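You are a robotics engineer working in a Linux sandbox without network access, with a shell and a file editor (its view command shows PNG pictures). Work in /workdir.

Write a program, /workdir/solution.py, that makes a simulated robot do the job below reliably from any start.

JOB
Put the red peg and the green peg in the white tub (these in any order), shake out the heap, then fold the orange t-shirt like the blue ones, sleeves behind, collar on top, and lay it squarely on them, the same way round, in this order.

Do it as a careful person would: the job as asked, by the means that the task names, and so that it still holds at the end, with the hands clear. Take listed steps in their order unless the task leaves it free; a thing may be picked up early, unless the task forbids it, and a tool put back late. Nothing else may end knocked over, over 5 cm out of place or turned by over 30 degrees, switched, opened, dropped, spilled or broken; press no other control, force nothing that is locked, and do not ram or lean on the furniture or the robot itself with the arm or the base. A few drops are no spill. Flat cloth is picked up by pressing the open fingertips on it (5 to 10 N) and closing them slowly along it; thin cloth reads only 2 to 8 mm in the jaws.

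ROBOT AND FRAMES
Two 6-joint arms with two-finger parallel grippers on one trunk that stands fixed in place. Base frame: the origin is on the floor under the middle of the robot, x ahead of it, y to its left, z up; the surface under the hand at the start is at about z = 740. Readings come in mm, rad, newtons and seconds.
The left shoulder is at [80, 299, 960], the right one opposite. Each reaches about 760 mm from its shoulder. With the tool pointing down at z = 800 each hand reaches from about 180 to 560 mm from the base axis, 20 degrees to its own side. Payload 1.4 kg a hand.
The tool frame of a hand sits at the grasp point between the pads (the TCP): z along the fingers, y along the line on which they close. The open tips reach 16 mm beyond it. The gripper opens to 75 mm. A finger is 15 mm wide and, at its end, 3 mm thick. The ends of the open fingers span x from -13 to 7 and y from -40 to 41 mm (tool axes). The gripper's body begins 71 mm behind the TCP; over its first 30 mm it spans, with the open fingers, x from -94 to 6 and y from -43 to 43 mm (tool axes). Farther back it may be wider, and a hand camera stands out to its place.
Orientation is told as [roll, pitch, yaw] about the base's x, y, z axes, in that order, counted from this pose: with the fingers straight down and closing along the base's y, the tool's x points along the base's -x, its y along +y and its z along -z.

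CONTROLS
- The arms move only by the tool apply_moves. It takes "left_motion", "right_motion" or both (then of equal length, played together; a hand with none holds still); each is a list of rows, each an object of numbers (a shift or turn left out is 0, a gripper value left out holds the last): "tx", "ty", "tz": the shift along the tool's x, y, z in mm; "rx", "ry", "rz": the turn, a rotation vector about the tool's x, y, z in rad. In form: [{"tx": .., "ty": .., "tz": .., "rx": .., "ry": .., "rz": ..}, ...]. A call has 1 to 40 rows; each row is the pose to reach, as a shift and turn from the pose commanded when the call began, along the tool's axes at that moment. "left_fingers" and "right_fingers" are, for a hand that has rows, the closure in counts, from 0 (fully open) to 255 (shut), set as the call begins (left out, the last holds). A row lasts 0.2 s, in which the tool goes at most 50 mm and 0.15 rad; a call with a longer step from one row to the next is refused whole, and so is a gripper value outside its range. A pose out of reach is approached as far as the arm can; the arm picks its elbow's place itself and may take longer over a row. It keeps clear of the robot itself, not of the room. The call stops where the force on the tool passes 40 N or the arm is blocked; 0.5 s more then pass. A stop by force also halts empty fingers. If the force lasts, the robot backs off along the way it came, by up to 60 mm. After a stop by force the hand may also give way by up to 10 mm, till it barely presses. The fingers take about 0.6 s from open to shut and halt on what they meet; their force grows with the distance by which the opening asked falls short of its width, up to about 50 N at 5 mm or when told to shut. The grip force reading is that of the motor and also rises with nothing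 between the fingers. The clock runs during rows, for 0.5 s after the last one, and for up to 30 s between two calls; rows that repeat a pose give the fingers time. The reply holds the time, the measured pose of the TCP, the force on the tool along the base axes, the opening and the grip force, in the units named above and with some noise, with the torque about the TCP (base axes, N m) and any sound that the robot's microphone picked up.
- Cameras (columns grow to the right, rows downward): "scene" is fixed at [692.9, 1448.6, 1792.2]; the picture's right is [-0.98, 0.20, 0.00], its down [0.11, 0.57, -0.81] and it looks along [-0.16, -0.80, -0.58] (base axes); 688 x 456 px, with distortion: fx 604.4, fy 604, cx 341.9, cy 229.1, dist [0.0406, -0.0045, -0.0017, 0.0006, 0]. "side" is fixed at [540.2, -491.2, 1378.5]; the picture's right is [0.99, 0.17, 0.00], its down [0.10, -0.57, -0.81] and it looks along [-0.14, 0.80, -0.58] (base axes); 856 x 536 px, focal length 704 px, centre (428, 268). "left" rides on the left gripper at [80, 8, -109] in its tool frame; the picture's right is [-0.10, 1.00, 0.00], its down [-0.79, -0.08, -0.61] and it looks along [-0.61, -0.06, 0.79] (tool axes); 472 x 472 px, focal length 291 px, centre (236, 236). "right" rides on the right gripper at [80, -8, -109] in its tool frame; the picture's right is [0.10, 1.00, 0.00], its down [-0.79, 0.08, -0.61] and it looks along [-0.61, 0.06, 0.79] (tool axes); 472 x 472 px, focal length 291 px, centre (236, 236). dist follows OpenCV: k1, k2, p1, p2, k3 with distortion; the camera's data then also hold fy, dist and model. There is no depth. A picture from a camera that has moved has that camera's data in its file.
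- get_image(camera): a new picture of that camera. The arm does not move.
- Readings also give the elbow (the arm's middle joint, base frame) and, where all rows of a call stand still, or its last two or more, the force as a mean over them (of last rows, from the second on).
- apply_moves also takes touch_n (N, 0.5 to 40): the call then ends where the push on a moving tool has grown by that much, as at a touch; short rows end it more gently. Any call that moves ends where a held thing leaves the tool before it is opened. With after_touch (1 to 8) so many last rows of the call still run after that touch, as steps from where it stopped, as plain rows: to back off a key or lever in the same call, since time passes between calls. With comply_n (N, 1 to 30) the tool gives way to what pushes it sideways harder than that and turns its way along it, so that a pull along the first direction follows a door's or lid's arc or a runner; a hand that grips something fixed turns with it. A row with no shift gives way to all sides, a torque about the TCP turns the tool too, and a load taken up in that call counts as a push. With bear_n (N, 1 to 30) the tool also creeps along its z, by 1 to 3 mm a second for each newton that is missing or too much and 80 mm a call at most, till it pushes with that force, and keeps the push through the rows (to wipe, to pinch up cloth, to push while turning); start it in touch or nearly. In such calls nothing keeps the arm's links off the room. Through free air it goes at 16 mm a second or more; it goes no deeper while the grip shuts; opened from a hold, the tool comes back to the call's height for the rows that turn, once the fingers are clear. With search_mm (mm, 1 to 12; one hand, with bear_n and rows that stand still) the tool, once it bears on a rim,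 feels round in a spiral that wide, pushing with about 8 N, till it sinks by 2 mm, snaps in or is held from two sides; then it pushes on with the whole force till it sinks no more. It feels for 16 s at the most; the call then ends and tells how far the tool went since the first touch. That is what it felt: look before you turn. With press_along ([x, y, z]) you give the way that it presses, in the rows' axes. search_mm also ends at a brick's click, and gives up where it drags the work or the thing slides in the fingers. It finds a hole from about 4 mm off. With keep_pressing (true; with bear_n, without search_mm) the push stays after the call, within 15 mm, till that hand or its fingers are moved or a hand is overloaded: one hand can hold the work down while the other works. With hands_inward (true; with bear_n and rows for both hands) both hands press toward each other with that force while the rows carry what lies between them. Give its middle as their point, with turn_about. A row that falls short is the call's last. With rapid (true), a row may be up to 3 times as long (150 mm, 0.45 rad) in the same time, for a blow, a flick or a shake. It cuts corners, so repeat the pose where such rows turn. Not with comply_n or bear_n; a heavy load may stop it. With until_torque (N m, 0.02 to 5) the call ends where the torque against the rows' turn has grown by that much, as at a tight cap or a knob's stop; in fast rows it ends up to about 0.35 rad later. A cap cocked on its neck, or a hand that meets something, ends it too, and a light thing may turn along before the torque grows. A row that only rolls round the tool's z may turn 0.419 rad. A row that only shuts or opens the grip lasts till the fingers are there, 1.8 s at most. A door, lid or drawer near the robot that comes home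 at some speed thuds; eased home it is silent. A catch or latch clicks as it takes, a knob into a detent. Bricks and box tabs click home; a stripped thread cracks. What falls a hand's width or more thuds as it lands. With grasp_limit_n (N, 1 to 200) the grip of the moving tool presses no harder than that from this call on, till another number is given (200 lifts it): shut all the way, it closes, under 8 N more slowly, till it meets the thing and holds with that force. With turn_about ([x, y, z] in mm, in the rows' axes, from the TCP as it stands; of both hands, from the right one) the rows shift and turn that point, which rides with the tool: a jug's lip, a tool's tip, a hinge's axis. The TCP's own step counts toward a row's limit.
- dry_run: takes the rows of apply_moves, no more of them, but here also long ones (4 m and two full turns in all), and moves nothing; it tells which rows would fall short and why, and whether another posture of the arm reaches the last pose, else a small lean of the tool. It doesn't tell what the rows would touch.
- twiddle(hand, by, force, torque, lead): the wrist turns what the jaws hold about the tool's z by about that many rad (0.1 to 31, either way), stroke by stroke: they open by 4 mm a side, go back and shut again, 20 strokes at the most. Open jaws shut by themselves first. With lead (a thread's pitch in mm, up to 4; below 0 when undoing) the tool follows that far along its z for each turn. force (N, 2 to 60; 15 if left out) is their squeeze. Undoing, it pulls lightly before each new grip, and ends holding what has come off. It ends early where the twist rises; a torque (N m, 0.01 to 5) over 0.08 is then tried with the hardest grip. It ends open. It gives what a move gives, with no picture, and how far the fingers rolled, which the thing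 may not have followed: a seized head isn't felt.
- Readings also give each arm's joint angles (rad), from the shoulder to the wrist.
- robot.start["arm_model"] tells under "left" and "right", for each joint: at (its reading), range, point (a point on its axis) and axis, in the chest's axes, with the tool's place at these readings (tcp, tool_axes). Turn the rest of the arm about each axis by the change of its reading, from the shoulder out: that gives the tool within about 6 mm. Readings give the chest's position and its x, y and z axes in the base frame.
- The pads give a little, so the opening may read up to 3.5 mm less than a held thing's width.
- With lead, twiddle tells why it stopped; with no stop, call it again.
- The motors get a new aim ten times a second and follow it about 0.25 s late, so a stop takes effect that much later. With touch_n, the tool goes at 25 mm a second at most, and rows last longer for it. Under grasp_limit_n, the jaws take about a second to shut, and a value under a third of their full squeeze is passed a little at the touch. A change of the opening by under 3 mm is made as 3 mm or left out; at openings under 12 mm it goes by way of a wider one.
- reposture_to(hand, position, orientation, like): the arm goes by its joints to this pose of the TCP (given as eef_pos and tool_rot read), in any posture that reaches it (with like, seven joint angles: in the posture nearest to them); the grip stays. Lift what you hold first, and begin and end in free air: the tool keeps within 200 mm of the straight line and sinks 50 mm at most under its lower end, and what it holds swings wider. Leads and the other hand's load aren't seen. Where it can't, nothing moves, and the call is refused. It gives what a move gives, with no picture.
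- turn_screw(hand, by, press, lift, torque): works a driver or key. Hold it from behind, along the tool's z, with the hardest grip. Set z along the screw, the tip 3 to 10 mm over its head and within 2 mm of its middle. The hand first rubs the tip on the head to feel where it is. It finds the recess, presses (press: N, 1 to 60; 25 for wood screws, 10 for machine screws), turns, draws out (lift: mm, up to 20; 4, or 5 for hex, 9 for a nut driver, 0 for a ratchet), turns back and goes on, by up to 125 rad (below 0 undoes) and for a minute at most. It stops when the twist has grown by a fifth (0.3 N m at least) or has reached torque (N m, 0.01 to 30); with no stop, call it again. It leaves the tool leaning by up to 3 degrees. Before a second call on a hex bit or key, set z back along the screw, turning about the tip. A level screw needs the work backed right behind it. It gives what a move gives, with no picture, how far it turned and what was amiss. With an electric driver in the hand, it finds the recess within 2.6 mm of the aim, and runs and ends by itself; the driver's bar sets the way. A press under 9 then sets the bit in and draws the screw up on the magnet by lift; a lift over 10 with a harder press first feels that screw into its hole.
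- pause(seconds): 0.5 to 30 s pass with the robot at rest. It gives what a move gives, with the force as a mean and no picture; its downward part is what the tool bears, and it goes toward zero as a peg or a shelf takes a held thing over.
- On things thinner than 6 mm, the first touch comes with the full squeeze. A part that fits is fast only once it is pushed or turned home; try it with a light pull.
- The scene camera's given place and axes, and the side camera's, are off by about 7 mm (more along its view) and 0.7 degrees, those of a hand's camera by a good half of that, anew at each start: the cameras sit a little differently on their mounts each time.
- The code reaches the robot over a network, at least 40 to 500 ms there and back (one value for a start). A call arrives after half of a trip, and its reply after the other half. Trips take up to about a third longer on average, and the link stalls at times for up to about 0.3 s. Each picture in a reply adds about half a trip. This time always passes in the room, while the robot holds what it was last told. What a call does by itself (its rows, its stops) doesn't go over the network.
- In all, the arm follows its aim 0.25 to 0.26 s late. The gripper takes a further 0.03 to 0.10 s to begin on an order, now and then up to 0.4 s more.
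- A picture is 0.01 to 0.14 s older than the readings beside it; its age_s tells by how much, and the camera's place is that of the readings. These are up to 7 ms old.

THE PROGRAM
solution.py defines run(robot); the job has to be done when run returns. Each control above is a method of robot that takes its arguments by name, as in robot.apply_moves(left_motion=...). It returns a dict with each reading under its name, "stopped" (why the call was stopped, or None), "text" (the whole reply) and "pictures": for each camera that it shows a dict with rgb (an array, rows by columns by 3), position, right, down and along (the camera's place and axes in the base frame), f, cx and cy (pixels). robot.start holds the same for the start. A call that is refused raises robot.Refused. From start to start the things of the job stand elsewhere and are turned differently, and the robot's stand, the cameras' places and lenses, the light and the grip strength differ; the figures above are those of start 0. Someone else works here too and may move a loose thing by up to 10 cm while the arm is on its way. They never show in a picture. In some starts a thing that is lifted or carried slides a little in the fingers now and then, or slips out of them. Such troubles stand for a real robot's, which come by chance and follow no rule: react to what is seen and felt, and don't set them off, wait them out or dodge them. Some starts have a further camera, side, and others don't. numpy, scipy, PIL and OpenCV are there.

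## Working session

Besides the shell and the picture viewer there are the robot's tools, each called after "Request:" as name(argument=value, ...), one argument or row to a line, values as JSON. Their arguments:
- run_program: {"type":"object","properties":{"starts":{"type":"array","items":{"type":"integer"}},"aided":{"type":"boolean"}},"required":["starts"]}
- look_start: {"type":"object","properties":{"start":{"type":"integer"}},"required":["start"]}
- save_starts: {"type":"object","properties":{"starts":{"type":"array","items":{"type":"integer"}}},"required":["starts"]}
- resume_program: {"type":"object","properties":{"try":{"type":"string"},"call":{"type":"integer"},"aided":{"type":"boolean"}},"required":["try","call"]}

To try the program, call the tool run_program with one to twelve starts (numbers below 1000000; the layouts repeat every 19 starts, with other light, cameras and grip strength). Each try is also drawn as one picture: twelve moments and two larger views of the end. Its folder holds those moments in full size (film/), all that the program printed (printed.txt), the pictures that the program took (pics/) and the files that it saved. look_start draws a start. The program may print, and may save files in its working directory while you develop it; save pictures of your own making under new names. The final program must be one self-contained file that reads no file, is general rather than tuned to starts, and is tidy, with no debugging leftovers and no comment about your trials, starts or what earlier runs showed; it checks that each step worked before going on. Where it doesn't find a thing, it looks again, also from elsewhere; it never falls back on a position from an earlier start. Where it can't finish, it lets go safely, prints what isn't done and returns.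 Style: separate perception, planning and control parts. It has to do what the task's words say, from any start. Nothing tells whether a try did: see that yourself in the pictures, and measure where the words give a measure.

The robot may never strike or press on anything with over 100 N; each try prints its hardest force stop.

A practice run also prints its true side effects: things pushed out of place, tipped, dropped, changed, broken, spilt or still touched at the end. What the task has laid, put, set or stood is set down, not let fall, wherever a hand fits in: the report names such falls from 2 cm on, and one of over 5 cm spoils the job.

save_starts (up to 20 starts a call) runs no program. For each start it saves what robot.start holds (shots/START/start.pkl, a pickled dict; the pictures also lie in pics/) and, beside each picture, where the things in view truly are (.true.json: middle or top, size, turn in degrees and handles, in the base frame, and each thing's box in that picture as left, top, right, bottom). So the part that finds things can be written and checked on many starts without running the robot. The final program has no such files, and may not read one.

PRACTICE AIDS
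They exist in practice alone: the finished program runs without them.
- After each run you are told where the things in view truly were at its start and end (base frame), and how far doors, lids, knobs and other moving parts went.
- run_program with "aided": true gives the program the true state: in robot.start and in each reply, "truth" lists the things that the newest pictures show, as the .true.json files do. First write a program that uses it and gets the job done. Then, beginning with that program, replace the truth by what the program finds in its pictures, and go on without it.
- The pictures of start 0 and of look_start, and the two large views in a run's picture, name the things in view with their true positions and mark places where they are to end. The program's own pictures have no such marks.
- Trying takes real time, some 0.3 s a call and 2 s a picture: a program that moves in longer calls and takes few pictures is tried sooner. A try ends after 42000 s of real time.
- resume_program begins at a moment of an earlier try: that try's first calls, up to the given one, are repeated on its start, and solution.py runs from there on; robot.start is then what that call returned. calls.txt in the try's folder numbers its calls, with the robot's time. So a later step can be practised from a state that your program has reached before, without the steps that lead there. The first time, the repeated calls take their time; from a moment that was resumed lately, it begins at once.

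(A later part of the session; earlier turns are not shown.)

```bash
cd /workdir && dev/keep.sh 053; cat src/a_head.py src/b_kin.py src/c_view.py src/d_calib.py
```

```text
2.3G	keep
"""Puts two pegs in a tub, then shakes out a t-shirt, folds it and lays it on a pile of folded ones.

The parts, in order: arm geometry, perception (from the hand cameras), planning (postures, paths and the ways in which
the shirt is moved) and control. Lengths are in mm and angles in rad; places are (x, y) and points (x, y, z) in the base
frame.
"""
import collections
import contextlib
import functools
import itertools
import re

import cv2
import numpy as np
from scipy import ndimage, optimize
from scipy.spatial.transform import Rotation

HANDS = ("left", "right")
SIDE = {"left": 1.0, "right": -1.0}
OTHER = {"left": "right", "right": "left"}
UP = np.array([0.0, 0.0, 1.0])
TOOL_DOWN = np.diag([-1.0, 1.0, -1.0])
Spot = collections.namedtuple("Spot", "middle heading")


def vec(*values):
    return np.array(values, float)


def unit(v):
    return np.asarray(v, float) / (np.linalg.norm(v) + 1e-12)


def turn(rotvec):
    return cv2.Rodrigues(np.asarray(rotvec, float))[0]


def rotvec_of(matrix):
    return Rotation.from_matrix(matrix).as_rotvec()


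def wrap(angle):
    return (angle + np.pi) % (2 * np.pi) - np.pi


def heading_of(v):
    return np.arctan2(v[1], v[0])


def toward(heading):
    return vec(np.cos(heading), np.sin(heading))


def blend(at, marks, rows):
    """Rows interpolated between those given at the marks."""
    return np.stack([np.interp(at, marks, column) for column in np.transpose(rows)], -1)


# ---------------------------------------------------------------- arm geometry (all of it takes stacks of poses)
BASE = {hand: vec(60.0, 300.0 * SIDE[hand], 960.0) for hand in HANDS}
SHOULDER_OUT, UPPER_ARM, FOREARM, FOREARM_RISE, WRIST_LINK = 20.0, 264.0, 245.0, 60.0, 74.0
WRIST_TO_TCP = vec(44.0, 0.0, 166.3)
TOOL_AHEAD = np.array([[0.0, 0.0, 1.0], [0.0, 1.0, 0.0], [-1.0, 0.0, 0.0]])
JOINT_LOW = vec(-2.58, -1.535, 0.42, -1.535, 0.035, -2.059)
JOINT_HIGH = vec(3.01, 2.059, 3.054, 1.535, 3.106, 2.059)
ARM_RADII = (45, 45, 45, 48, 56, 48, 45, 45, 45, 45, 45, 36, 42)
ELBOW_ROOM = np.r_[[10] * 8, [7] * 2, [0] * 15]
HAND_SPHERES = np.array([[-3, -18, 0, 16], [-3, 18, 0, 16], [-12, -26, -42, 24], [-12, 26, -42, 24],
                         [-20, -22, -85, 30], [-20, 22, -85, 30], [-68, -22, -85, 30], [-68, 22, -85, 30],
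                         [-44, 0, -125, 34], [25, 0, -125, 14], [55, 0, -120, 14], [85, 0, -115, 22]], float)


def rot(axis, angles):
    matrix = np.zeros(np.shape(angles) + (3, 3))
    i, j = (axis + 1) % 3, (axis + 2) % 3
    matrix[..., axis, axis] = 1
    matrix[..., i, i] = matrix[..., j, j] = np.cos(angles)
    matrix[..., j, i] = np.sin(angles)
    matrix[..., i, j] = -matrix[..., j, i]
    return matrix


def flat_turn(angles):
    return rot(2, angles)[..., :2, :2]


def attitude(jaw, lean=0.0, tilt=0.0):
    """Tool axes: the jaws close along a line with the heading jaw that rises by tilt; the fingers lean about it."""
    return rot(2, jaw - np.pi / 2) @ rot(0, tilt) @ rot(1, -lean) @ TOOL_DOWN


def links(hand, q):
    """The shoulder, elbow, wrist bend, wrist centre, wrist motor and TCP, and the tool's axes."""
    s = SIDE[hand]
    q = np.moveaxis(q, -1, 0)
    heading = rot(2, -s * q[0])
    fore = heading @ rot(1, q[1] + q[2] - np.pi / 2)
    last = fore @ rot(1, q[3])
    axes = last @ rot(2, s * (q[4] - np.pi / 2)) @ rot(0, -s * q[5]) @ TOOL_AHEAD
    shoulder = BASE[hand] + heading[..., 0] * SHOULDER_OUT
    elbow = shoulder + (heading @ rot(1, q[1]))[..., 2] * UPPER_ARM
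    bend = elbow + fore @ vec(FOREARM, 0, FOREARM_RISE)
    wrist = bend + last[..., 0] * WRIST_LINK
    return (shoulder, elbow, bend, wrist, wrist + last[..., 2] * 70, wrist + axes @ WRIST_TO_TCP), axes


def forward(hand, q):
    points, axes = links(hand, q)
    return points[-1], axes


def inverse(hand, pos, axes):
    """Joint angles for a tool pose; they hold NaN where the wrist lies beyond the arm's length."""
    s = SIDE[hand]
    x, y, z = np.moveaxis(pos - axes @ WRIST_TO_TCP - BASE[hand], -1, 0)
    heading = np.arctan2(y, x)
    local = rot(2, -heading) @ axes @ TOOL_AHEAD.T
    pitch = np.arctan2(-local[..., 2, 0], local[..., 0, 0])
    swing = np.arcsin(np.clip(local[..., 1, 0], -1, 1))
    roll = np.arctan2(-local[..., 1, 2], local[..., 1, 1])
    out = np.hypot(x, y) - SHOULDER_OUT - WRIST_LINK * np.cos(pitch)
    rise = z + WRIST_LINK * np.sin(pitch)
    fore = np.hypot(FOREARM, FOREARM_RISE)
    cos_bend = (out ** 2 + rise ** 2 - UPPER_ARM ** 2 - fore ** 2) / (2 * UPPER_ARM * fore)
    bend = np.arccos(np.where(np.abs(cos_bend) > 1, np.nan, cos_bend))
    shoulder = np.arctan2(out, rise) - np.arctan2(fore * np.sin(bend), UPPER_ARM + fore * cos_bend)
    elbow = bend + np.arctan2(FOREARM_RISE, FOREARM)
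    return np.stack([-s * heading, shoulder, elbow, pitch - shoulder - elbow + np.pi / 2,
                     np.pi / 2 + s * swing, -s * roll], -1)


def joint_room(q):
    """How far the nearest joint is from its stop, in rad; negative out of reach."""
    return np.nan_to_num(np.minimum(q - JOINT_LOW, JOINT_HIGH - q).min(-1), nan=-1.0)


def hull_spheres(hand, q):
    """Centres and radii of spheres that enclose the arm, from the shoulder outward."""
    (shoulder, elbow, bend, wrist, motor, tcp), axes = links(hand, q)
    chain = [*np.linspace(shoulder, elbow, 5), *(np.linspace(elbow, bend, 6)[1:] + 15 * UP), bend, wrist, motor]
    gripper = tcp[..., None, :] + HAND_SPHERES[:, :3] @ np.swapaxes(axes, -1, -2)
    return np.concatenate([np.stack(chain, -2), gripper], -2), np.r_[ARM_RADII, HAND_SPHERES[:, 3]]


def arm_gap(q_left, q_right):
    (a, radii), (b, _) = hull_spheres("left", q_left), hull_spheres("right", q_right)
    radii = radii + ELBOW_ROOM
    squares = (a ** 2).sum(-1)[..., None] + (b ** 2).sum(-1)[..., None, :] - 2 * a @ np.swapaxes(b, -1, -2)
    return (np.sqrt(np.abs(squares)) - radii[:, None] - radii).min((-1, -2))


# ---------------------------------------------------------------- perception: pictures
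TABLE_Z = 740.0


def disc(radius):
    return cv2.getStructuringElement(cv2.MORPH_ELLIPSE, (2 * radius + 1, 2 * radius + 1))


def grow(mask, radius):
    return cv2.dilate(mask.astype(np.uint8), disc(radius)) > 0


def shrink(mask, radius):
    return cv2.erode(mask.astype(np.uint8), disc(radius)) > 0


def blur(image, sigma):
    return cv2.GaussianBlur(image.astype(np.float32), (0, 0), sigma)


def blobs(mask, least=1):
    """The connected parts of a mask, largest first."""
    _, labels, stats, _ = cv2.connectedComponentsWithStats(mask.astype(np.uint8))
    order = np.argsort(-stats[1:, cv2.CC_STAT_AREA])[:12] + 1
    return [labels == i for i in order if stats[i, cv2.CC_STAT_AREA] >= least]


def pixels_of(mask):
    return np.argwhere(mask)[:, ::-1].astype(float)


def log_ratios(rgb):
    return -np.diff(np.log(rgb + 4.0), axis=-1)


class View:
    """A picture with its camera. The rows of axes are the picture's right, down and along."""

    def __init__(self, camera, picture):
        self.camera = camera
        self.rgb = np.asarray(picture["rgb"], np.uint8)
        self.position = np.array(picture["position"], float)
        u, _, vt = np.linalg.svd(np.array([picture[k] for k in ("right", "down", "along")], float))
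        self.axes = u @ vt
        self.focal = vec(picture["f"], picture.get("fy", picture["f"]))
        self.centre = vec(picture["cx"], picture["cy"]) - 0.5
        self.dist = None if picture.get("dist") is None else np.array(picture["dist"], float)
        self.hidden, self.gain, self.cast = np.zeros(self.rgb.shape[:2], bool), 1.0, np.zeros(2)

    def project(self, points):
        local = (np.asarray(points) - self.position) @ self.axes.T
        xy = local[..., :2] / np.maximum(local[..., 2:], 1e-3)
        if self.dist is not None:
            k1, k2, p1, p2, k3 = self.dist[:5]
            x, y = np.clip(xy[..., 0], -3, 3), np.clip(xy[..., 1], -3, 3)
            r2 = np.minimum(x * x + y * y, 1.5)
            gain = 1 + r2 * (k1 + r2 * (k2 + r2 * k3))
            xy = np.stack([x * gain + 2 * p1 * x * y + p2 * (r2 + 2 * x * x),
                           y * gain + p1 * (r2 + 2 * y * y) + 2 * p2 * x * y], -1)
        return np.clip(xy * self.focal + self.centre, -1e4, 1e4)

    def local_rays(self, pixels):
        xy = (np.asarray(pixels, float) - self.centre) / self.focal
        if self.dist is not None:
            xy = cv2.undistortPoints(xy.reshape(-1, 1, 2), np.eye(3), self.dist).reshape(xy.shape)
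        return np.concatenate([xy, np.ones_like(xy[..., :1])], -1)

    def on_level(self, pixels, z):
        rays = self.local_rays(pixels) @ self.axes
        return self.position + rays * ((z - self.position[2]) / np.minimum(rays[..., 2:], -1e-3))

    def sample(self, image, points):
        """The values of a picture-sized array where a 2-d array of points shows."""
        uv = self.project(points).astype(np.float32)
        return cv2.remap(image.astype(np.float32), uv[..., 0], uv[..., 1], cv2.INTER_LINEAR)

    def hide(self, centres, radii):
        """Marks as hidden what lies behind some spheres."""
        mask = self.hidden.astype(np.uint8)
        depths = (centres - self.position) @ self.axes[2]
        for pixel, radius, depth in zip(self.project(centres), radii, depths):
            if depth > 2 * radius:
                cv2.circle(mask, pixel.astype(int).tolist(), int(self.focal[0] * radius / depth), 1, -1)
        self.hidden = mask > 0

    def colours(self):
        return Colours(self.gain * self.rgb, self.cast)


class Colours:
    """Colour classes from log ratios of the channels, less the camera's cast. Clear is neither dark nor overexposed."""

    def __init__(self, rgb, cast):
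        smooth = blur(rgb, 0.8)
        tinted = np.clip((252 - smooth.min(-1, keepdims=True)) / 25, 0, 1)
        rg, gb = np.moveaxis(log_ratios(smooth) - tinted * cast, -1, 0)
        self.rg, self.gb, self.light = rg, gb, smooth.max(-1)
        lit = self.light > 28
        self.red = (rg > 0.55) & (gb < 0.42 * rg) & lit
        self.orange = (rg > np.interp(smooth[..., 1], (100, 170), (0.41, 0.28))) & (gb > 0.3 * rg) & lit
        self.yellow = (gb > 0.25 + np.maximum(rg, 0)) & (rg > -0.09) & (self.light > 60)
        self.clear = (self.light > 25) & ~((smooth[..., 0] > 240) & (rg > 0.08))
        self.green = ndimage.binary_propagation((rg < -0.3) & (gb > 0.46) & lit, mask=(rg < -0.25) & (gb > 0.33) & lit)
        self.blue = (rg < -0.16) & (gb < -0.12) & (self.light > 15)
        self.wood = (rg > 0.05) & (rg < 0.33) & (gb > 0.11) & (gb < 0.48) & (self.light > 45)
        self.grey = (np.abs(rg) < 0.14) & (np.abs(gb) < 0.14)


# ---------------------------------------------------------------- perception: where the hands truly are
FULL_OPENING = 75.0
TIP = vec(1.0, 0.0, 14.5)
TABLE_LIGHT, GRIPPER_TINT = 145.0, vec(0.0, 0.02)
SEEN_TIP, SEEN_TIP_SPAN = vec(6.0, 0.0, 14.5), 78.6
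CAMERA_PLACE = {"left": vec(80.8, 6.9, -109.6), "right": vec(80.9, -7.9, -109.2)}
CAMERA_AXES = {hand: Rotation.from_matrix([[-0.0976 * s, 0.9952, 0.0], [-0.7868, -0.0772 * s, -0.6124],
                                           [-0.6094, -0.0596 * s, 0.7906]]).as_matrix() for hand, s in SIDE.items()}


class ArmModel:
    """What lies between an arm's readings and its true pose: joint offsets, a shift and the camera's seat."""

    def __init__(self, hand):
        self.hand = hand
        self.offsets = np.zeros(6)
        self.shift = np.zeros(3)
        self.camera_place = CAMERA_PLACE[hand]
        self.hidden, self.gain, self.cast = None, 1.0, np.zeros(2)

    def pose(self, q):
        tcp, axes = forward(self.hand, q + self.offsets)
        return tcp + self.shift + axes @ TIP, axes

    def slopes(self, q):
        """How far the fingertips go for each joint's turn."""
        points = self.pose(q[..., None, :] + np.vstack([np.zeros(6), 1e-5 * np.eye(6)]))[0]
        return (points[..., 1:, :] - points[..., :1, :]) * 1e5

    def joints(self, tip, axes):
        return inverse(self.hand, tip - self.shift - axes @ TIP, axes) - self.offsets

    def camera_pose(self, q):
        tcp, axes = forward(self.hand, q + self.offsets)
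        return tcp + self.shift + axes @ self.camera_place, CAMERA_AXES[self.hand] @ np.swapaxes(axes, -1, -2)

    def view(self, picture, q):
        view = View(self.hand, picture)
        axes = view.axes.T @ CAMERA_AXES[self.hand]
        exact = inverse(self.hand, view.position - axes @ CAMERA_PLACE[self.hand], axes)
        view.joints = exact if np.abs(exact - q).max() < 0.2 else q
        self.correct(view)
        return view

    def correct(self, view, play=0.0):
        view.position, view.axes = self.camera_pose(view.joints + play)
        if self.hidden is not None:
            view.hidden, view.gain, view.cast = self.hidden, self.gain, self.cast

    def hidden_at(self, opening):
        """What the gripper hides at an opening: its body, and the open fingers moved inward."""
        hidden = self.hidden & (np.arange(len(self.hidden)) > 325)[:, None]
        for share in np.clip(1 - opening / FULL_OPENING, 0, 1) * vec(0.92, 1.0, 1.08):
            for side, half in ((1, np.s_[:, :236]), (-1, np.s_[:, 236:])):
                shear = np.array([[1, 0.25 * side * share, 26 * side * share], [0, 1, -8 * share]])
                hidden[half] |= cv2.warpAffine(self.hidden[half].astype(np.uint8), shear, hidden[half].shape[::-1]) > 0
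        return hidden

    def find_balance(self, views):
        """How dim the camera is shows on the table, and its colour cast on the gripper's grey body."""
        self.gain = max(TABLE_LIGHT / np.median([view.rgb[:165].max(-1) for view in views]), 1.0)
        greys = self.gain * np.array([view.rgb[430:465, 150:330].mean((0, 1)) for view in views])
        self.cast = np.median(log_ratios(greys), 0) - GRIPPER_TINT

    def find_fingers(self, views):
        """The open fingers are what stays dark in all pictures; their tips tell where the camera sits."""
        light = np.percentile([view.rgb.max(-1) for view in views], 75, axis=0)
        level = (np.median(light[170:260, 200:270]) + np.percentile(light[230:300, 90:380], 12)) / 2
        dark = grow(shrink(light < level, 1), 1)
        dark[:165] = False
        dark[345:] = True
        dark = np.maximum.accumulate(blobs(dark)[0], axis=0)
        self.hidden = grow(dark, 3)
        tips = []
        for column in (110, 270):
            finger = pixels_of(dark[:, column:column + 90])
            top = finger[:, 1].min()
            tips.append((finger[finger[:, 1] <= top + 2, 0].mean() + column, top))
        rays = views[0].local_rays(tips) @ CAMERA_AXES[self.hand]
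        rays /= rays[:, 2:]
        place = SEEN_TIP - rays.mean(0) * SEEN_TIP_SPAN / (rays[1, 1] - rays[0, 1])
        if np.linalg.norm(place - CAMERA_PLACE[self.hand]) < 22:
            self.camera_place = place


class Grid:
    """A level raster seen from above: rows run toward the robot, columns to its right."""

    def __init__(self, x_range, y_range, step, z):
        self.step, self.corner = step, vec(x_range[1], y_range[1])
        x, y = np.meshgrid(np.arange(x_range[1], x_range[0], -step), np.arange(y_range[1], y_range[0], -step),
                           indexing="ij")
        self.points = np.stack([x, y, np.full(x.shape, z)], -1).astype(np.float32)
        self.shape = x.shape

    def to_table(self, pixels):
        return self.corner - np.asarray(pixels, float)[..., ::-1] * self.step

    def to_pixels(self, places):
        return ((self.corner - np.asarray(places, float)[..., :2]) / self.step)[..., ::-1]

    def fill(self, polygon):
        mask = np.zeros(self.shape, np.uint8)
        return cv2.fillPoly(mask, [np.round(self.to_pixels(polygon) * 16).astype(np.int32)], 1, shift=4) > 0

    def read(self, image, places):
        pixels = self.to_pixels(places)
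        return ndimage.map_coordinates(np.asarray(image, np.float32), [pixels[..., 1], pixels[..., 0]],
                                       order=1, mode="nearest")


def outline_of(mask):
    contours = cv2.findContours(mask.astype(np.uint8), cv2.RETR_EXTERNAL, cv2.CHAIN_APPROX_NONE)[0]
    return max(contours, key=cv2.contourArea)[:, 0].astype(float)


def whole_things(view, mask, z, areas):
    """Convex outlines, on the level z, of the parts of a mask that show whole and have an area in the range."""
    rim = grow(view.hidden, 2)
    rim[:2] = rim[-2:] = rim[:, :2] = rim[:, -2:] = True
    found = []
    for part in blobs(shrink(grow(mask, 2), 2) & ~view.hidden, 15):
        hull = cv2.convexHull(view.on_level(outline_of(part), z)[:, :2].astype(np.float32))[:, 0]
        x, y = hull.mean(0)
        if not (part & rim).any() and areas[0] < cv2.contourArea(hull) < areas[1] and 170 < x < 760 and abs(y) < 620:
            found.append(hull)
    return found


class Calibration:
    """Fits both arm models so that all hand pictures agree, first on the things, then on the table's grain."""

    OFFSET_SPREAD = vec(0.004, 0.003, 0.003, 0.06, 0.06, 0.06)
    PLAY_SPREAD = vec(0.003, 0.0015, 0.0015, 0.003, 0.003, 0.003)
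    TIP_SPREAD = 6.0
    PATCH = 20

    def __init__(self, models, views):
        self.models, self.views = models, views
        self.play = np.zeros((len(views), 6))
        self.grid = Grid((150, 820), (-560, 450), 2.0, TABLE_Z)

    def run(self):
        """Returns the share of grain patches that agree in the end."""
        for hand, model in self.models.items():
            own = [view for view in self.views if view.camera == hand]
            model.find_balance(own)
            model.find_fingers(own)
        self.place_views()
        things = []
        for _ in range(2):
            things = self.thing_pairs()
            self.adjust(things)
        agree = 0.0
        for reach in (14, 7, 4):
            grain = self.grain_pairs(reach)
            errors = self.adjust(things + grain)[len(things):]
            agree = float(np.mean(errors < 2.0)) if grain else 0.0
        return agree

    def place_views(self):
        for view, play in zip(self.views, self.play):
            self.models[view.camera].correct(view, play)

    def ray(self, index, point):
        return self.views[index].axes @ (point - self.views[index].position)

    def thing_pairs(self):
        seen = {}
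        for index, view in enumerate(self.views):
            colours = view.colours()
            heap = grow(shrink((colours.orange | colours.yellow) & (colours.light > 50), 2), 2)
            kinds = ((colours.red, 10, (500, 4000), 3), (colours.green, 10, (500, 4000), 3),
                     (heap, 35, (15e3, 9e4), 12), (colours.blue, 32, (3e4, 9e4), 8))
            for kind, (mask, height, areas, spread) in enumerate(kinds):
                for hull in whole_things(view, mask, TABLE_Z + height, areas)[:1]:
                    point = vec(*cv2.minAreaRect(hull)[0], TABLE_Z + height)
                    seen.setdefault((kind, point[2], spread), []).append((index, self.ray(index, point)))
        return [(a, b, ray_a, ray_b, z, np.eye(2) / (spread * np.sqrt(len(sights))))
                for (_, z, spread), sights in seen.items() for a, ray_a in sights for b, ray_b in sights if a < b]

    def grain(self, view):
        colours, points = view.colours(), self.grid.points
        bare = shrink(grow(colours.wood, 1) & ~view.hidden & (colours.light < 250), 5)
        away = points - view.position
        sharp = (away ** 2).sum(-1) / np.abs(away[..., 2]) < 4.0 * view.focal[0]
        weight = ((view.sample(bare, points) > 0.99) & sharp).astype(np.float32)

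        def smooth(image, along, across):
            spread = {"ksize": (0, 0), "sigmaX": along, "sigmaY": across}
            return cv2.GaussianBlur(image * weight, **spread) / (cv2.GaussianBlur(weight, **spread) + 1e-4)

        shade = view.sample(np.log(view.rgb.mean(-1) + 5), points)
        detail = smooth(shade, 1.5, 1.0) - smooth(shade, 7, 7)
        return np.clip(detail - 0.8 * smooth(detail, 10, 0.3), -0.025, 0.025) * weight, weight > 0

    def grain_pairs(self, reach):
        grains = [self.grain(view) for view in self.views]
        half, wide = self.PATCH, self.PATCH + reach
        pairs = []
        for row in range(wide, self.grid.shape[0] - wide, 28):
            for col in range(wide, self.grid.shape[1] - wide, 28):
                patch = np.s_[row - half:row + half + 1, col - half:col + half + 1]
                window = np.s_[row - wide:row + wide + 1, col - wide:col + wide + 1]
                seeing = [i for i, (_, valid) in enumerate(grains) if valid[patch].mean() > 0.8]
                for a, b in itertools.combinations(seeing, 2):
                    peak = self.peak(cv2.matchTemplate(grains[b][0][window], grains[a][0][patch], cv2.TM_CCORR_NORMED))
                    if peak:
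                        point = self.grid.points[row, col]
                        match = point - self.grid.step * vec(*(peak[0] - reach), 0)
                        pairs.append((a, b, self.ray(a, point), self.ray(b, match), TABLE_Z, peak[1]))
        return pairs

    @staticmethod
    def peak(scores):
        """The place of a clear best score, and a weight matrix from how sharp it is."""
        _, best, _, (j, i) = cv2.minMaxLoc(scores)
        if best < 0.55 or min(i, j) == 0 or max(i, j) == len(scores) - 1:
            return None
        s = scores[i - 1:i + 2, j - 1:j + 2].astype(float)
        mixed = (s[0, 2] + s[2, 0] - s[0, 0] - s[2, 2]) / 4
        curve = np.array([[2 * best - s[0, 1] - s[2, 1], mixed], [mixed, 2 * best - s[1, 0] - s[1, 2]]])
        if np.linalg.det(curve) < 1e-7:
            return None
        place = vec(i, j) + np.linalg.solve(curve, vec(s[2, 1] - s[0, 1], s[1, 2] - s[1, 0]) / 2)
        return place, np.linalg.cholesky(curve / (1.02 - best)).T

    def adjust(self, pairs):
        """Robust least squares over the models and each picture's joint play; returns each pair's error."""
        if not pairs:
            return np.zeros(0)
        first, second, rays_a, rays_b, levels, weights = (np.array(column) for column in zip(*pairs))
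        size = 18 + self.play.size
        for _ in range(8):
            poses = [self.nudged_poses(index) for index in range(len(self.views))]
            places, frames = np.array([p for p, _ in poses]), np.array([a for _, a in poses])
            a, height_a = self.landing(places[first], frames[first], rays_a, levels)
            b, height_b = self.landing(places[second], frames[second], rays_b, levels)
            height = height_a[:, :1] + height_b[:, :1]
            # Misses are scaled by the cameras' height, or shrinking the whole scene would lessen them.
            by_a = (a - b[:, :1]) * (height / (height_a + height_b[:, :1]))[..., None] @ weights.transpose(0, 2, 1)
            by_b = (a[:, :1] - b) * (height / (height_a[:, :1] + height_b))[..., None] @ weights.transpose(0, 2, 1)
            miss = by_a[:, 0]
            errors = np.linalg.norm(miss, axis=1)
            scaled = errors / max(2 * np.percentile(errors, 35), 1.0)
            trust = 1 / np.sqrt(1 + scaled ** 2) / (1 + (scaled / 4) ** 2)
            slopes = np.zeros((len(pairs), size, 2))
            each = np.arange(len(pairs))[:, None]
            start = np.array([9 * HANDS.index(view.camera) for view in self.views])
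            for index, nudged in ((first, by_a), (second, by_b)):
                slope = (nudged[:, 1:] - nudged[:, :1]) * 1e5 * trust[:, None, None]
                slopes[each, start[index, None] + np.arange(9)] += slope
                slopes[each, 18 + 6 * index[:, None] + np.arange(6)] += slope[:, :6]
            prior_slopes, prior_miss = self.priors(size)
            slopes = np.vstack([slopes.transpose(0, 2, 1).reshape(-1, size), prior_slopes])
            miss = np.r_[(miss * trust[:, None]).ravel(), prior_miss]
            step = -np.linalg.solve(slopes.T @ slopes, slopes.T @ miss)
            for model, change in zip(self.models.values(), step[:18].reshape(2, 9)):
                model.offsets, model.shift = model.offsets + change[:6], model.shift + change[6:]
            self.play += step[18:].reshape(-1, 6)
        self.place_views()
        return errors

    def nudged_poses(self, index):
        view = self.views[index]
        nudges = np.vstack([np.zeros(9), 1e-5 * np.eye(9)])
        places, frames = self.models[view.camera].camera_pose(view.joints + self.play[index] + nudges[:, :6])
        return places + nudges[:, 6:], frames

    @staticmethod
    def landing(places, frames, rays, levels):
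        ways = np.einsum("mi,mnij->mnj", rays, frames)
        heights = places[..., 2] - levels[:, None]
        return places[..., :2] - ways[..., :2] * (heights / ways[..., 2])[..., None], heights

    def priors(self, size):
        slopes, miss = np.zeros((size, size)), np.zeros(size)
        for at, (hand, model) in zip((0, 9), self.models.items()):
            slopes[at:at + 6, at:at + 6] = np.diag(1 / self.OFFSET_SPREAD)
            miss[at:at + 6] = model.offsets / self.OFFSET_SPREAD
            working = vec(420, 230 * SIDE[hand], 850)
            q = inverse(hand, working, TOOL_DOWN) + model.offsets
            tcp = forward(hand, q)[0]
            lever = (forward(hand, q + 1e-5 * np.eye(6))[0] - tcp).T * 1e5
            slopes[at + 6:at + 9, at:at + 9] = np.c_[lever, np.eye(3)] / self.TIP_SPREAD
            miss[at + 6:at + 9] = (tcp + model.shift - working) / self.TIP_SPREAD
        slopes[18:, 18:] = np.diag(np.tile(1 / self.PLAY_SPREAD, len(self.views)))
        miss[18:] = (self.play / self.PLAY_SPREAD).ravel()
        return slopes, miss
```

```bash
cd /workdir && cat src/e_things.py src/f_cloth.py src/g_shirt.py
```

```text
# ---------------------------------------------------------------- perception: pegs and tub
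TUB_RADIUS, TUB_HEIGHT, TUB_FLOOR = 60.0, 45.0, 4.0


def find_peg(views, colour):
    """The middle and heading of a peg, from the picture that shows it nearest."""
    found = []
    for view in views:
        for hull in whole_things(view, getattr(view.colours(), colour), TABLE_Z + 9, (600, 4500)):
            m = cv2.moments(hull)
            heading = np.arctan2(2 * m["mu11"], m["mu20"] - m["mu02"]) / 2
            frame = flat_turn(heading)
            low, high = (hull @ frame).min(0), (hull @ frame).max(0)
            if 55 < high[0] - low[0] < 115 and high[1] - low[1] < 52:
                middle = frame @ (low + high) / 2
                found.append((np.linalg.norm(view.position - vec(*middle, TABLE_Z)), Spot(middle, heading)))
    return min(found, key=lambda entry: entry[0])[1] if found else None


def find_tub(views):
    """The plain white disc that has table around it, from the picture that shows it best."""
    grid = Grid((200, 780), (-100, 680), 2.0, TABLE_Z + TUB_HEIGHT)
    radius = np.hypot(*np.mgrid[-38:39, -38:39]) * grid.step
    inside, ring = radius < TUB_RADIUS, (radius > TUB_RADIUS) & (radius < TUB_RADIUS + 14)

    def share(mask, kernel):
        return cv2.filter2D(mask, -1, (kernel / kernel.sum()).astype(np.float32), borderType=cv2.BORDER_CONSTANT)

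    best, found = 0.0, None
    for view in views:
        colours, free = view.colours(), ~view.hidden
        pegs = grow(colours.red | colours.green, 3)
        pale = colours.grey & (colours.light > 70) & ~pegs
        tint = np.clip(colours.rg, -0.3, 0.06) * ~pegs
        patterned = (np.abs(tint - blur(tint, 3) / (blur(~pegs, 3) + 1e-6)) > 0.03) & ~pegs
        layers = (free, pale, pegs, colours.wood & ~pale, patterned)
        seen, *inner, wood, pattern = (view.sample(mask & free, grid.points) for mask in layers)
        shown = share(seen, inside)
        white, pegged, pattern = (share(mask, inside) / (shown + 0.02) for mask in (*inner, pattern))
        framed = share(wood, ring) / (share(seen, ring) + 0.02)
        likely = (shown > 0.85) & (white > 0.45) & (white + pegged > 0.75) & (pattern < 0.11) & (framed > 0.6)
        score = (2 * (white + pegged) + framed) * likely
        if score.max() > best:
            _, best, _, pixel = cv2.minMaxLoc(score)
            found = Spot(grid.to_table(pixel), 0.0)
    return found


# ---------------------------------------------------------------- perception: outlines of garments
PILE_Z = TABLE_Z + 42
COLLAR_RISE, ROUNDED_SIDES = 22.0, 14.0


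class Frame:
    """Axes on the table: u across a garment, v from its collar toward its other end."""

    def __init__(self, origin, angle):
        self.origin, self.angle, self.axes = origin, angle, flat_turn(angle)
        self.collar_heading = angle - np.pi / 2

    def place(self, uv):
        return self.origin + np.asarray(uv, float) @ self.axes.T

    def local(self, places):
        return (places - self.origin) @ self.axes


class Patch(Frame):
    """A rectangle, with its origin in the middle."""

    def __init__(self, middle, angle, size):
        super().__init__(middle, angle)
        self.middle, self.size = middle, size

    def corners(self):
        return self.place(self.size / 2 * np.array(list(itertools.product((-1, 1), repeat=2))))

    def outside(self, places):
        """How far places lie beyond its sides; negative inside."""
        return (np.abs(self.local(places)) - self.size / 2).max(-1)


class Cloth:
    """A garment from above. A place counts as covered where no picture shows anything else there."""

    def __init__(self, views, blue=False, z=TABLE_Z + 5):
        self.grid = grid = Grid((120, 900), (-640, 500), 2.0, z)
        self.views, self.z = views, z
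        marks = np.zeros((*grid.shape, 4), bool)
        for view in views:
            colours = view.colours()
            fabric = colours.blue if blue else colours.orange | colours.yellow
            foreign = ~fabric & (colours.rg < -0.04) & (colours.light > 45)
            gripper = grow(view.hidden, 14) & grow(colours.light < 75, 3)
            layers = np.dstack([fabric, ~fabric & colours.clear & ~gripper, colours.yellow, foreign & ~gripper])
            marks |= view.sample(layers & ~view.hidden[..., None], grid.points) > 0.5
        shown, bare, printed, foreign = np.moveaxis(marks, -1, 0)
        parts = blobs(shrink(grow(shrink(shown & ~bare, 1), 3), 2), 1000)
        if not parts:
            raise Trouble("the blue pile is not in view" if blue else "the orange t-shirt is not in view")
        self.outline = grid.to_table(outline_of(parts[0]))
        self.mask = grid.fill(self.outline)
        self.soft = blur(self.mask, 2)
        self.area = self.mask.sum() * grid.step ** 2
        self.places = grid.to_table(pixels_of(self.mask))
        self.middle = self.places.mean(0)
        self.outline_seen = float(grid.read(grow(bare, 3), self.outline).mean())
        prints = blobs(grow(printed & shrink(self.mask, 2), 4), 250)
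        self.print_place = grid.to_table(pixels_of(prints[0] & printed).mean(0)) if prints else None
        self.near_things = grow(shrink(foreign & ~self.mask, 2), 22)

    def covers(self, places):
        return self.grid.read(self.mask, places) > 0.5

    def is_clear(self, places):
        """Whether pinches there keep off other things."""
        return self.grid.read(self.near_things, places) < 0.5

    def extent(self, frame, u):
        """Where the cloth begins and ends along a line of the frame."""
        across, along = frame.local(self.places).T
        along = along[np.abs(across - u) < 6]
        return (along.min(), along.max()) if len(along) else (0.0, 0.0)

    def tip_at(self, place):
        """A place on the outline, with the heading in which the cloth sticks out there."""
        return Spot(place, heading_of(place - self.places[np.linalg.norm(self.places - place, axis=1) < 45].mean(0)))

    def farthest_from(self, place):
        return self.tip_at(self.outline[np.linalg.norm(self.outline - place, axis=1).argmax()])

    def corners(self):
        """The outline's corners, each with the share of its surroundings that is cloth; the sharpest first."""
        shares = self.grid.read((blur(self.mask, 5) + blur(self.mask, 12)) / 2, self.outline)
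        found = []
        while shares.min() < 0.43:
            place = self.outline[shares.argmin()]
            found.append((self.tip_at(place), float(shares.min())))
            shares[np.linalg.norm(self.outline - place, axis=1) < 50] = 1
        return found

    def near_side(self):
        """The straight line that fits the side toward the robot: a place on it and the heading into the cloth."""
        headings = np.radians(np.arange(-30.0, 31.0, 2.0))
        ways = np.stack([np.cos(headings), np.sin(headings)])
        levels = np.percentile(self.places[::7] @ ways, 2.5, axis=0) - 5
        best = (self.middle @ ways - levels).argmin()
        return Spot(ways[:, best] * levels[best], headings[best])


class Box(Patch):
    """The rectangle along the sides of a folded garment."""

    def __init__(self, cloth, collar_heading):
        angles = collar_heading + np.pi / 2 + np.radians(np.arange(-30.0, 30.1, 0.5))
        turned = cloth.outline @ flat_turn(angles)
        low, high = np.percentile(turned, [8, 92], axis=1)
        inside = np.minimum(np.abs(turned - low[:, None]), np.abs(turned - high[:, None])).min(-1)
        best = np.minimum(inside, 12).mean(1).argmin()
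        low[best, 1] = np.percentile(turned[best, :, 1], 1.5)
        super().__init__(flat_turn(angles[best]) @ (low[best] + high[best]) / 2, angles[best], high[best] - low[best])
        self.overhang = self.outside(cloth.outline).max()
        self.filled = cloth.area / self.size.prod()


def find_pile(views):
    """The pile's top. Its collar end is the one that the neckline and the sloping shoulders leave emptier."""
    try:
        cloth = Cloth(views, blue=True, z=PILE_Z - 6)
    except Trouble:
        return None
    _, (width, length), degrees = cv2.minAreaRect(cloth.outline.astype(np.float32))
    box = Box(cloth, np.radians(degrees + 90 * (length > width)))
    if cloth.outline_seen < 0.85 or box.size.min() < 140 or box.size.max() > 290:
        return None
    v = box.local(cloth.places)[:, 1]
    if (v < v.min() + 16).sum() > (v > v.max() - 16).sum():
        box = Box(cloth, box.collar_heading + np.pi)
    return Patch(box.place((0, -COLLAR_RISE / 2)), box.angle, box.size + (ROUNDED_SIDES, COLLAR_RISE - 4))


# ---------------------------------------------------------------- perception: how the shirt lies
# The pattern of the flat shirt: u runs across it from its middle, v from the collar to the hem.
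HALF_PATTERN = np.array([(0, 12), (54, 0), (68, 12), (139, 45), (243, 122), (192, 195), (155, 182), (152, 425)], float)
PATTERN = np.vstack([HALF_PATTERN, HALF_PATTERN[:0:-1] * (-1, 1)])
CUFF, HEM, SLEEVE_TOP = HALF_PATTERN[4], HALF_PATTERN[7], vec(182, 77)
PATTERN_MIDDLE, PRINT_PLACE = vec(0, 205), vec(0, 186)
PATTERN_GRID = Grid((-400, 400), (-200, 600), 2.0, 0.0)
PATTERN_MASK = PATTERN_GRID.fill(PATTERN)
PATTERN_DEPTH = 2 * (ndimage.distance_transform_edt(PATTERN_MASK) - ndimage.distance_transform_edt(~PATTERN_MASK))
PATTERN_POINTS = PATTERN_GRID.to_table(pixels_of(PATTERN_MASK[::5, ::5]) * 5)
PATTERN_RIM = PATTERN_GRID.to_table(outline_of(PATTERN_MASK))


class Layout(Frame):
    """The pattern on the table, folded once: what would lie before the crease is turned over it."""

    def __init__(self, origin, angle, crease, misfit):
        super().__init__(origin, angle)
        self.crease, self.misfit, self.is_known = crease, misfit, misfit < 0.25

    def beyond(self, place):
        return (place - self.crease.middle) @ toward(self.crease.heading)

    def mirrored(self, place):
        return place - 2 * self.beyond(place) * toward(self.crease.heading)

    def place_folded(self, uv):
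        place = self.place(uv)
        return place if self.beyond(place) > 0 else self.mirrored(place)

    def part_at(self, place):
        """The point of the pattern's rim that lies at a place on the outline, and whether it lies there alone."""
        layers = self.local(np.array([place, self.mirrored(place)]))
        depths = PATTERN_GRID.read(PATTERN_DEPTH, layers)
        uv = layers[depths.argmax()]
        alone = depths.max() < 45 and (depths.min() < -25 or self.beyond(place) < 40)
        return PATTERN_RIM[np.linalg.norm(PATTERN_RIM - uv, axis=1).argmin()], alone

    def front_up(self, cloth):
        """Whether the front of the part that is not turned over looks up."""
        return (cloth.print_place is not None) == (self.beyond(self.place(PRINT_PLACE)) > 0)


def near_side(frame):
    """The sign of u on the side toward the robot."""
    return -1 if frame.axes[0, 0] > 0 else 1


def align(cloth, frame):
    """The frame in which the flat pattern follows the outline and the print best, leaving out the near sleeve."""
    u, v = frame.local(cloth.outline[::3]).T
    outline = cloth.outline[::3][(near_side(frame) * u < 110) | (v > 260)]

    def misses(change):
        rim = PATTERN_GRID.read(PATTERN_DEPTH, moved(change).local(outline))
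        return np.r_[rim, [moved(change).local(cloth.print_place)[0]] * 30]

    def moved(change):
        angle = frame.angle + change[2] / 200
        return Frame(frame.place(PATTERN_MIDDLE) + change[:2] - flat_turn(angle) @ PATTERN_MIDDLE, angle)

    change = np.zeros(3)
    for scale in np.linspace(25, 5, 20):
        miss = misses(change)
        trust = 1 / np.sqrt(1 + (miss / scale) ** 2)
        slopes = np.stack([misses(change + step) - misses(change - step) for step in 2 * np.eye(3)], 1) / 4
        change -= np.linalg.lstsq(slopes * trust[:, None], miss * trust, rcond=None)[0]
    return moved(change)


def open_frame(cloth, layout):
    """The shirt's frame if it lies open and front up, with one side toward the robot."""
    if cloth.print_place is None or layout.misfit > 0.3:
        return None
    frame = align(cloth, layout)
    body = PATTERN_POINTS[np.abs(PATTERN_POINTS[:, 0]) < 125]
    top, bottom = cloth.extent(frame, 85 * near_side(frame))
    stray = PATTERN_GRID.read(PATTERN_DEPTH, frame.local(cloth.places)) < -20
    marks = [(-85, 44), (-50, 28), (0, 40), (50, 28), (85, 44), (132 * near_side(frame), bottom - 24)]
    checks = (abs(frame.axes[0, 0]) > 0.7, cloth.covers(frame.place(body)).mean() > 0.88, stray.mean() < 0.04,
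              np.linalg.norm((frame.local(cloth.print_place) - PRINT_PLACE) / (28, 55)) < 1, 365 < bottom - top < 425,
              cloth.covers(frame.place(marks)).all())
    return frame if all(checks) else None


def seams(cloth, places):
    """How much a raster of places on the cloth looks like thin dark lines, from -1 to 1."""
    points = np.dstack([places, np.full(places.shape[:2], cloth.z)])
    lines, sights = np.zeros((2, *places.shape[:2]))
    for view in cloth.views:
        inside = shrink(view.sample(view.colours().orange & ~view.hidden, points) > 0.5, 2)
        shade = view.sample(np.log(view.rgb[..., 1] + 4.0), points) * inside
        wide, narrow = (blur(shade, sigma) / (blur(inside, sigma) + 1e-4) for sigma in (2.0, 0.8))
        lines += np.clip((wide - narrow) / 0.02, -1, 1) * inside
        sights += inside
    return blur(lines / np.maximum(sights, 1), 0.7)


def find_collar(cloth, box):
    """How far the U of the collar's seam lies beside the middle of a box's end, and how clearly it shows."""
    step = 1.5
    u, v = np.arange(-105, 105, step), np.arange(-15, 85, step)
    lines = seams(cloth, box.place(np.dstack(np.meshgrid(u, v - box.size[1] / 2))))
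    across = np.arange(-51, 51.1, step)
    found = []
    for depth, slope in itertools.product(range(10, 42, 2), np.linspace(-0.25, 0.25, 11)):
        kernel = np.zeros((42, len(across)), np.float32)
        rise = depth * (0.7 * (across / 51) ** 2 + 0.3 * (across / 51) ** 4) + slope * across
        kernel[np.round(38 - rise / step).astype(int), np.arange(len(across))] = 1 / len(across)
        scores = cv2.filter2D(lines, -1, kernel, anchor=(len(across) // 2, 38), borderType=cv2.BORDER_CONSTANT)
        _, clarity, _, (column, _) = cv2.minMaxLoc(scores[v > 30])
        found.append((clarity - 0.3 * abs(slope), u[column]))
    return max(found)[::-1]


def neat_strip(cloth, collar_heading):
    """The shirt's box if it lies straight and front up, with both sides tucked behind."""
    box = Box(cloth, collar_heading)
    if cloth.print_place is None:
        return None
    off = box.local(cloth.print_place) + (0, box.size[1] / 2) - PRINT_PLACE
    checks = (150 < box.size[0] < 200, 400 < box.size[1] < 455, box.filled > 0.88, box.overhang < 22,
              np.all(np.abs(off) < 28), abs(find_collar(cloth, box)[0]) < 15)
    return box if all(checks) else None


def packet_flaws(cloth, pile):
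    """The ways in which the folded shirt differs from the pile's, each as a share of what is still neat."""
    box, uv = Box(cloth, pile.collar_heading), pile.local(cloth.outline)
    low, high = np.percentile(uv, [1, 99], axis=0)
    off_middle, clarity = find_collar(cloth, box)
    return {"edges": np.abs(np.r_[-low, high] - np.tile(pile.size / 2, 2)).max() / 25,
            "size": np.abs(high - low - pile.size).max() / 25,
            "outline": box.overhang / 15,
            "corners": (1 - cloth.area / np.prod(high - low)) / 0.16,
            "middle": abs(off_middle) / 21,
            "front": 0.3 / max(clarity, 0.1) + (cloth.print_place is None)}


def packet_top(view, pile):
    """The level of the folded shirt's highest part, in a picture taken from beside it at about that level."""
    for part in blobs(shrink(view.colours().orange & ~view.hidden, 1), 300)[:1]:
        x, y, z = (view.local_rays(pixels_of(part)) @ view.axes).T
        return view.position[2] + np.linalg.norm(pile.middle - view.position[:2]) * (z / np.hypot(x, y)).max()
    return np.inf


class FoldedShapes:
    """The outlines that one fold gives the pattern, as coarse rasters along (s) and across (t) the crease."""

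    STEP, SLEEVE_WEIGHT, SURPLUS_WEIGHT = 10.0, 0.3, 2.0
    S, T = np.arange(-300.0, 301.0, STEP), np.arange(STEP / 2, 540.0, STEP)
    ANGLES, DEPTHS = np.radians(np.arange(0.0, 360.0, 6.0)), np.arange(0.0, 271.0, STEP)
    SHIFTS = np.arange(-70.0, 71.0, STEP)

    def __init__(self):
        sleeves = np.abs(PATTERN_GRID.points[..., 0]) > HEM[0]
        images = blur(PATTERN_MASK, 2), blur((PATTERN_DEPTH > 8) * np.where(sleeves, self.SLEEVE_WEIGHT, 1), 2)
        across = np.arange(-self.T[-1] - self.DEPTHS[-1], self.T[-1] + 1, self.STEP)
        raster = np.stack(np.meshgrid(across, self.S, indexing="ij"), -1)
        rows = [np.searchsorted(across, side * self.T - self.DEPTHS[:, None] - 1) for side in (1, -1)]
        kernels, totals = [], []
        for angle in self.ANGLES:
            uv = PATTERN_MIDDLE + raster @ flat_turn(angle).T
            covers, weights = (np.maximum(*PATTERN_GRID.read(image, uv)[rows, :]) for image in images)
            kernels.append(weights + self.SURPLUS_WEIGHT * covers)
            totals.append(weights.sum((1, 2)))
        self.totals = np.ravel(totals)
        self.kernels = np.reshape(kernels, (len(self.totals), -1))
        prints = (PRINT_PLACE - PATTERN_MIDDLE) @ flat_turn(self.ANGLES)
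        self.print_t = np.abs(prints[:, :1] + self.DEPTHS).ravel()
        self.print_s = np.repeat(prints[:, 1], len(self.DEPTHS))

    def fit(self, cloth):
        """The layout that explains the cloth best; its misfit is the share of the area that stays unexplained."""
        crease = cloth.near_side()
        axes = flat_turn(crease.heading)
        start = crease.middle + axes[:, 1] * ((cloth.middle - crease.middle) @ axes[:, 1])
        shift, t, s = np.meshgrid(self.SHIFTS, self.T, self.S, indexing="ij")
        seen = cloth.grid.read(cloth.soft, start + np.stack([t, s + shift], -1) @ axes.T).reshape(len(shift), -1)
        misfit = (self.totals[:, None] - self.kernels @ seen.T) * self.STEP ** 2 / cloth.area + self.SURPLUS_WEIGHT
        if cloth.print_place is not None:
            t, s = (cloth.print_place - start) @ axes
            off = np.hypot(self.print_t[:, None] - t, self.print_s[:, None] + self.SHIFTS - s)
            misfit += np.clip(off - 25, 0, 80) / 300
        i, j, k = np.unravel_index(misfit.argmin(), (len(self.ANGLES), len(self.DEPTHS), len(self.SHIFTS)))
        angle = crease.heading - self.ANGLES[i]
        middle = start + axes @ (self.DEPTHS[j], self.SHIFTS[k])
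        return Layout(middle - flat_turn(angle) @ PATTERN_MIDDLE, angle, crease, float(misfit.min()))
```

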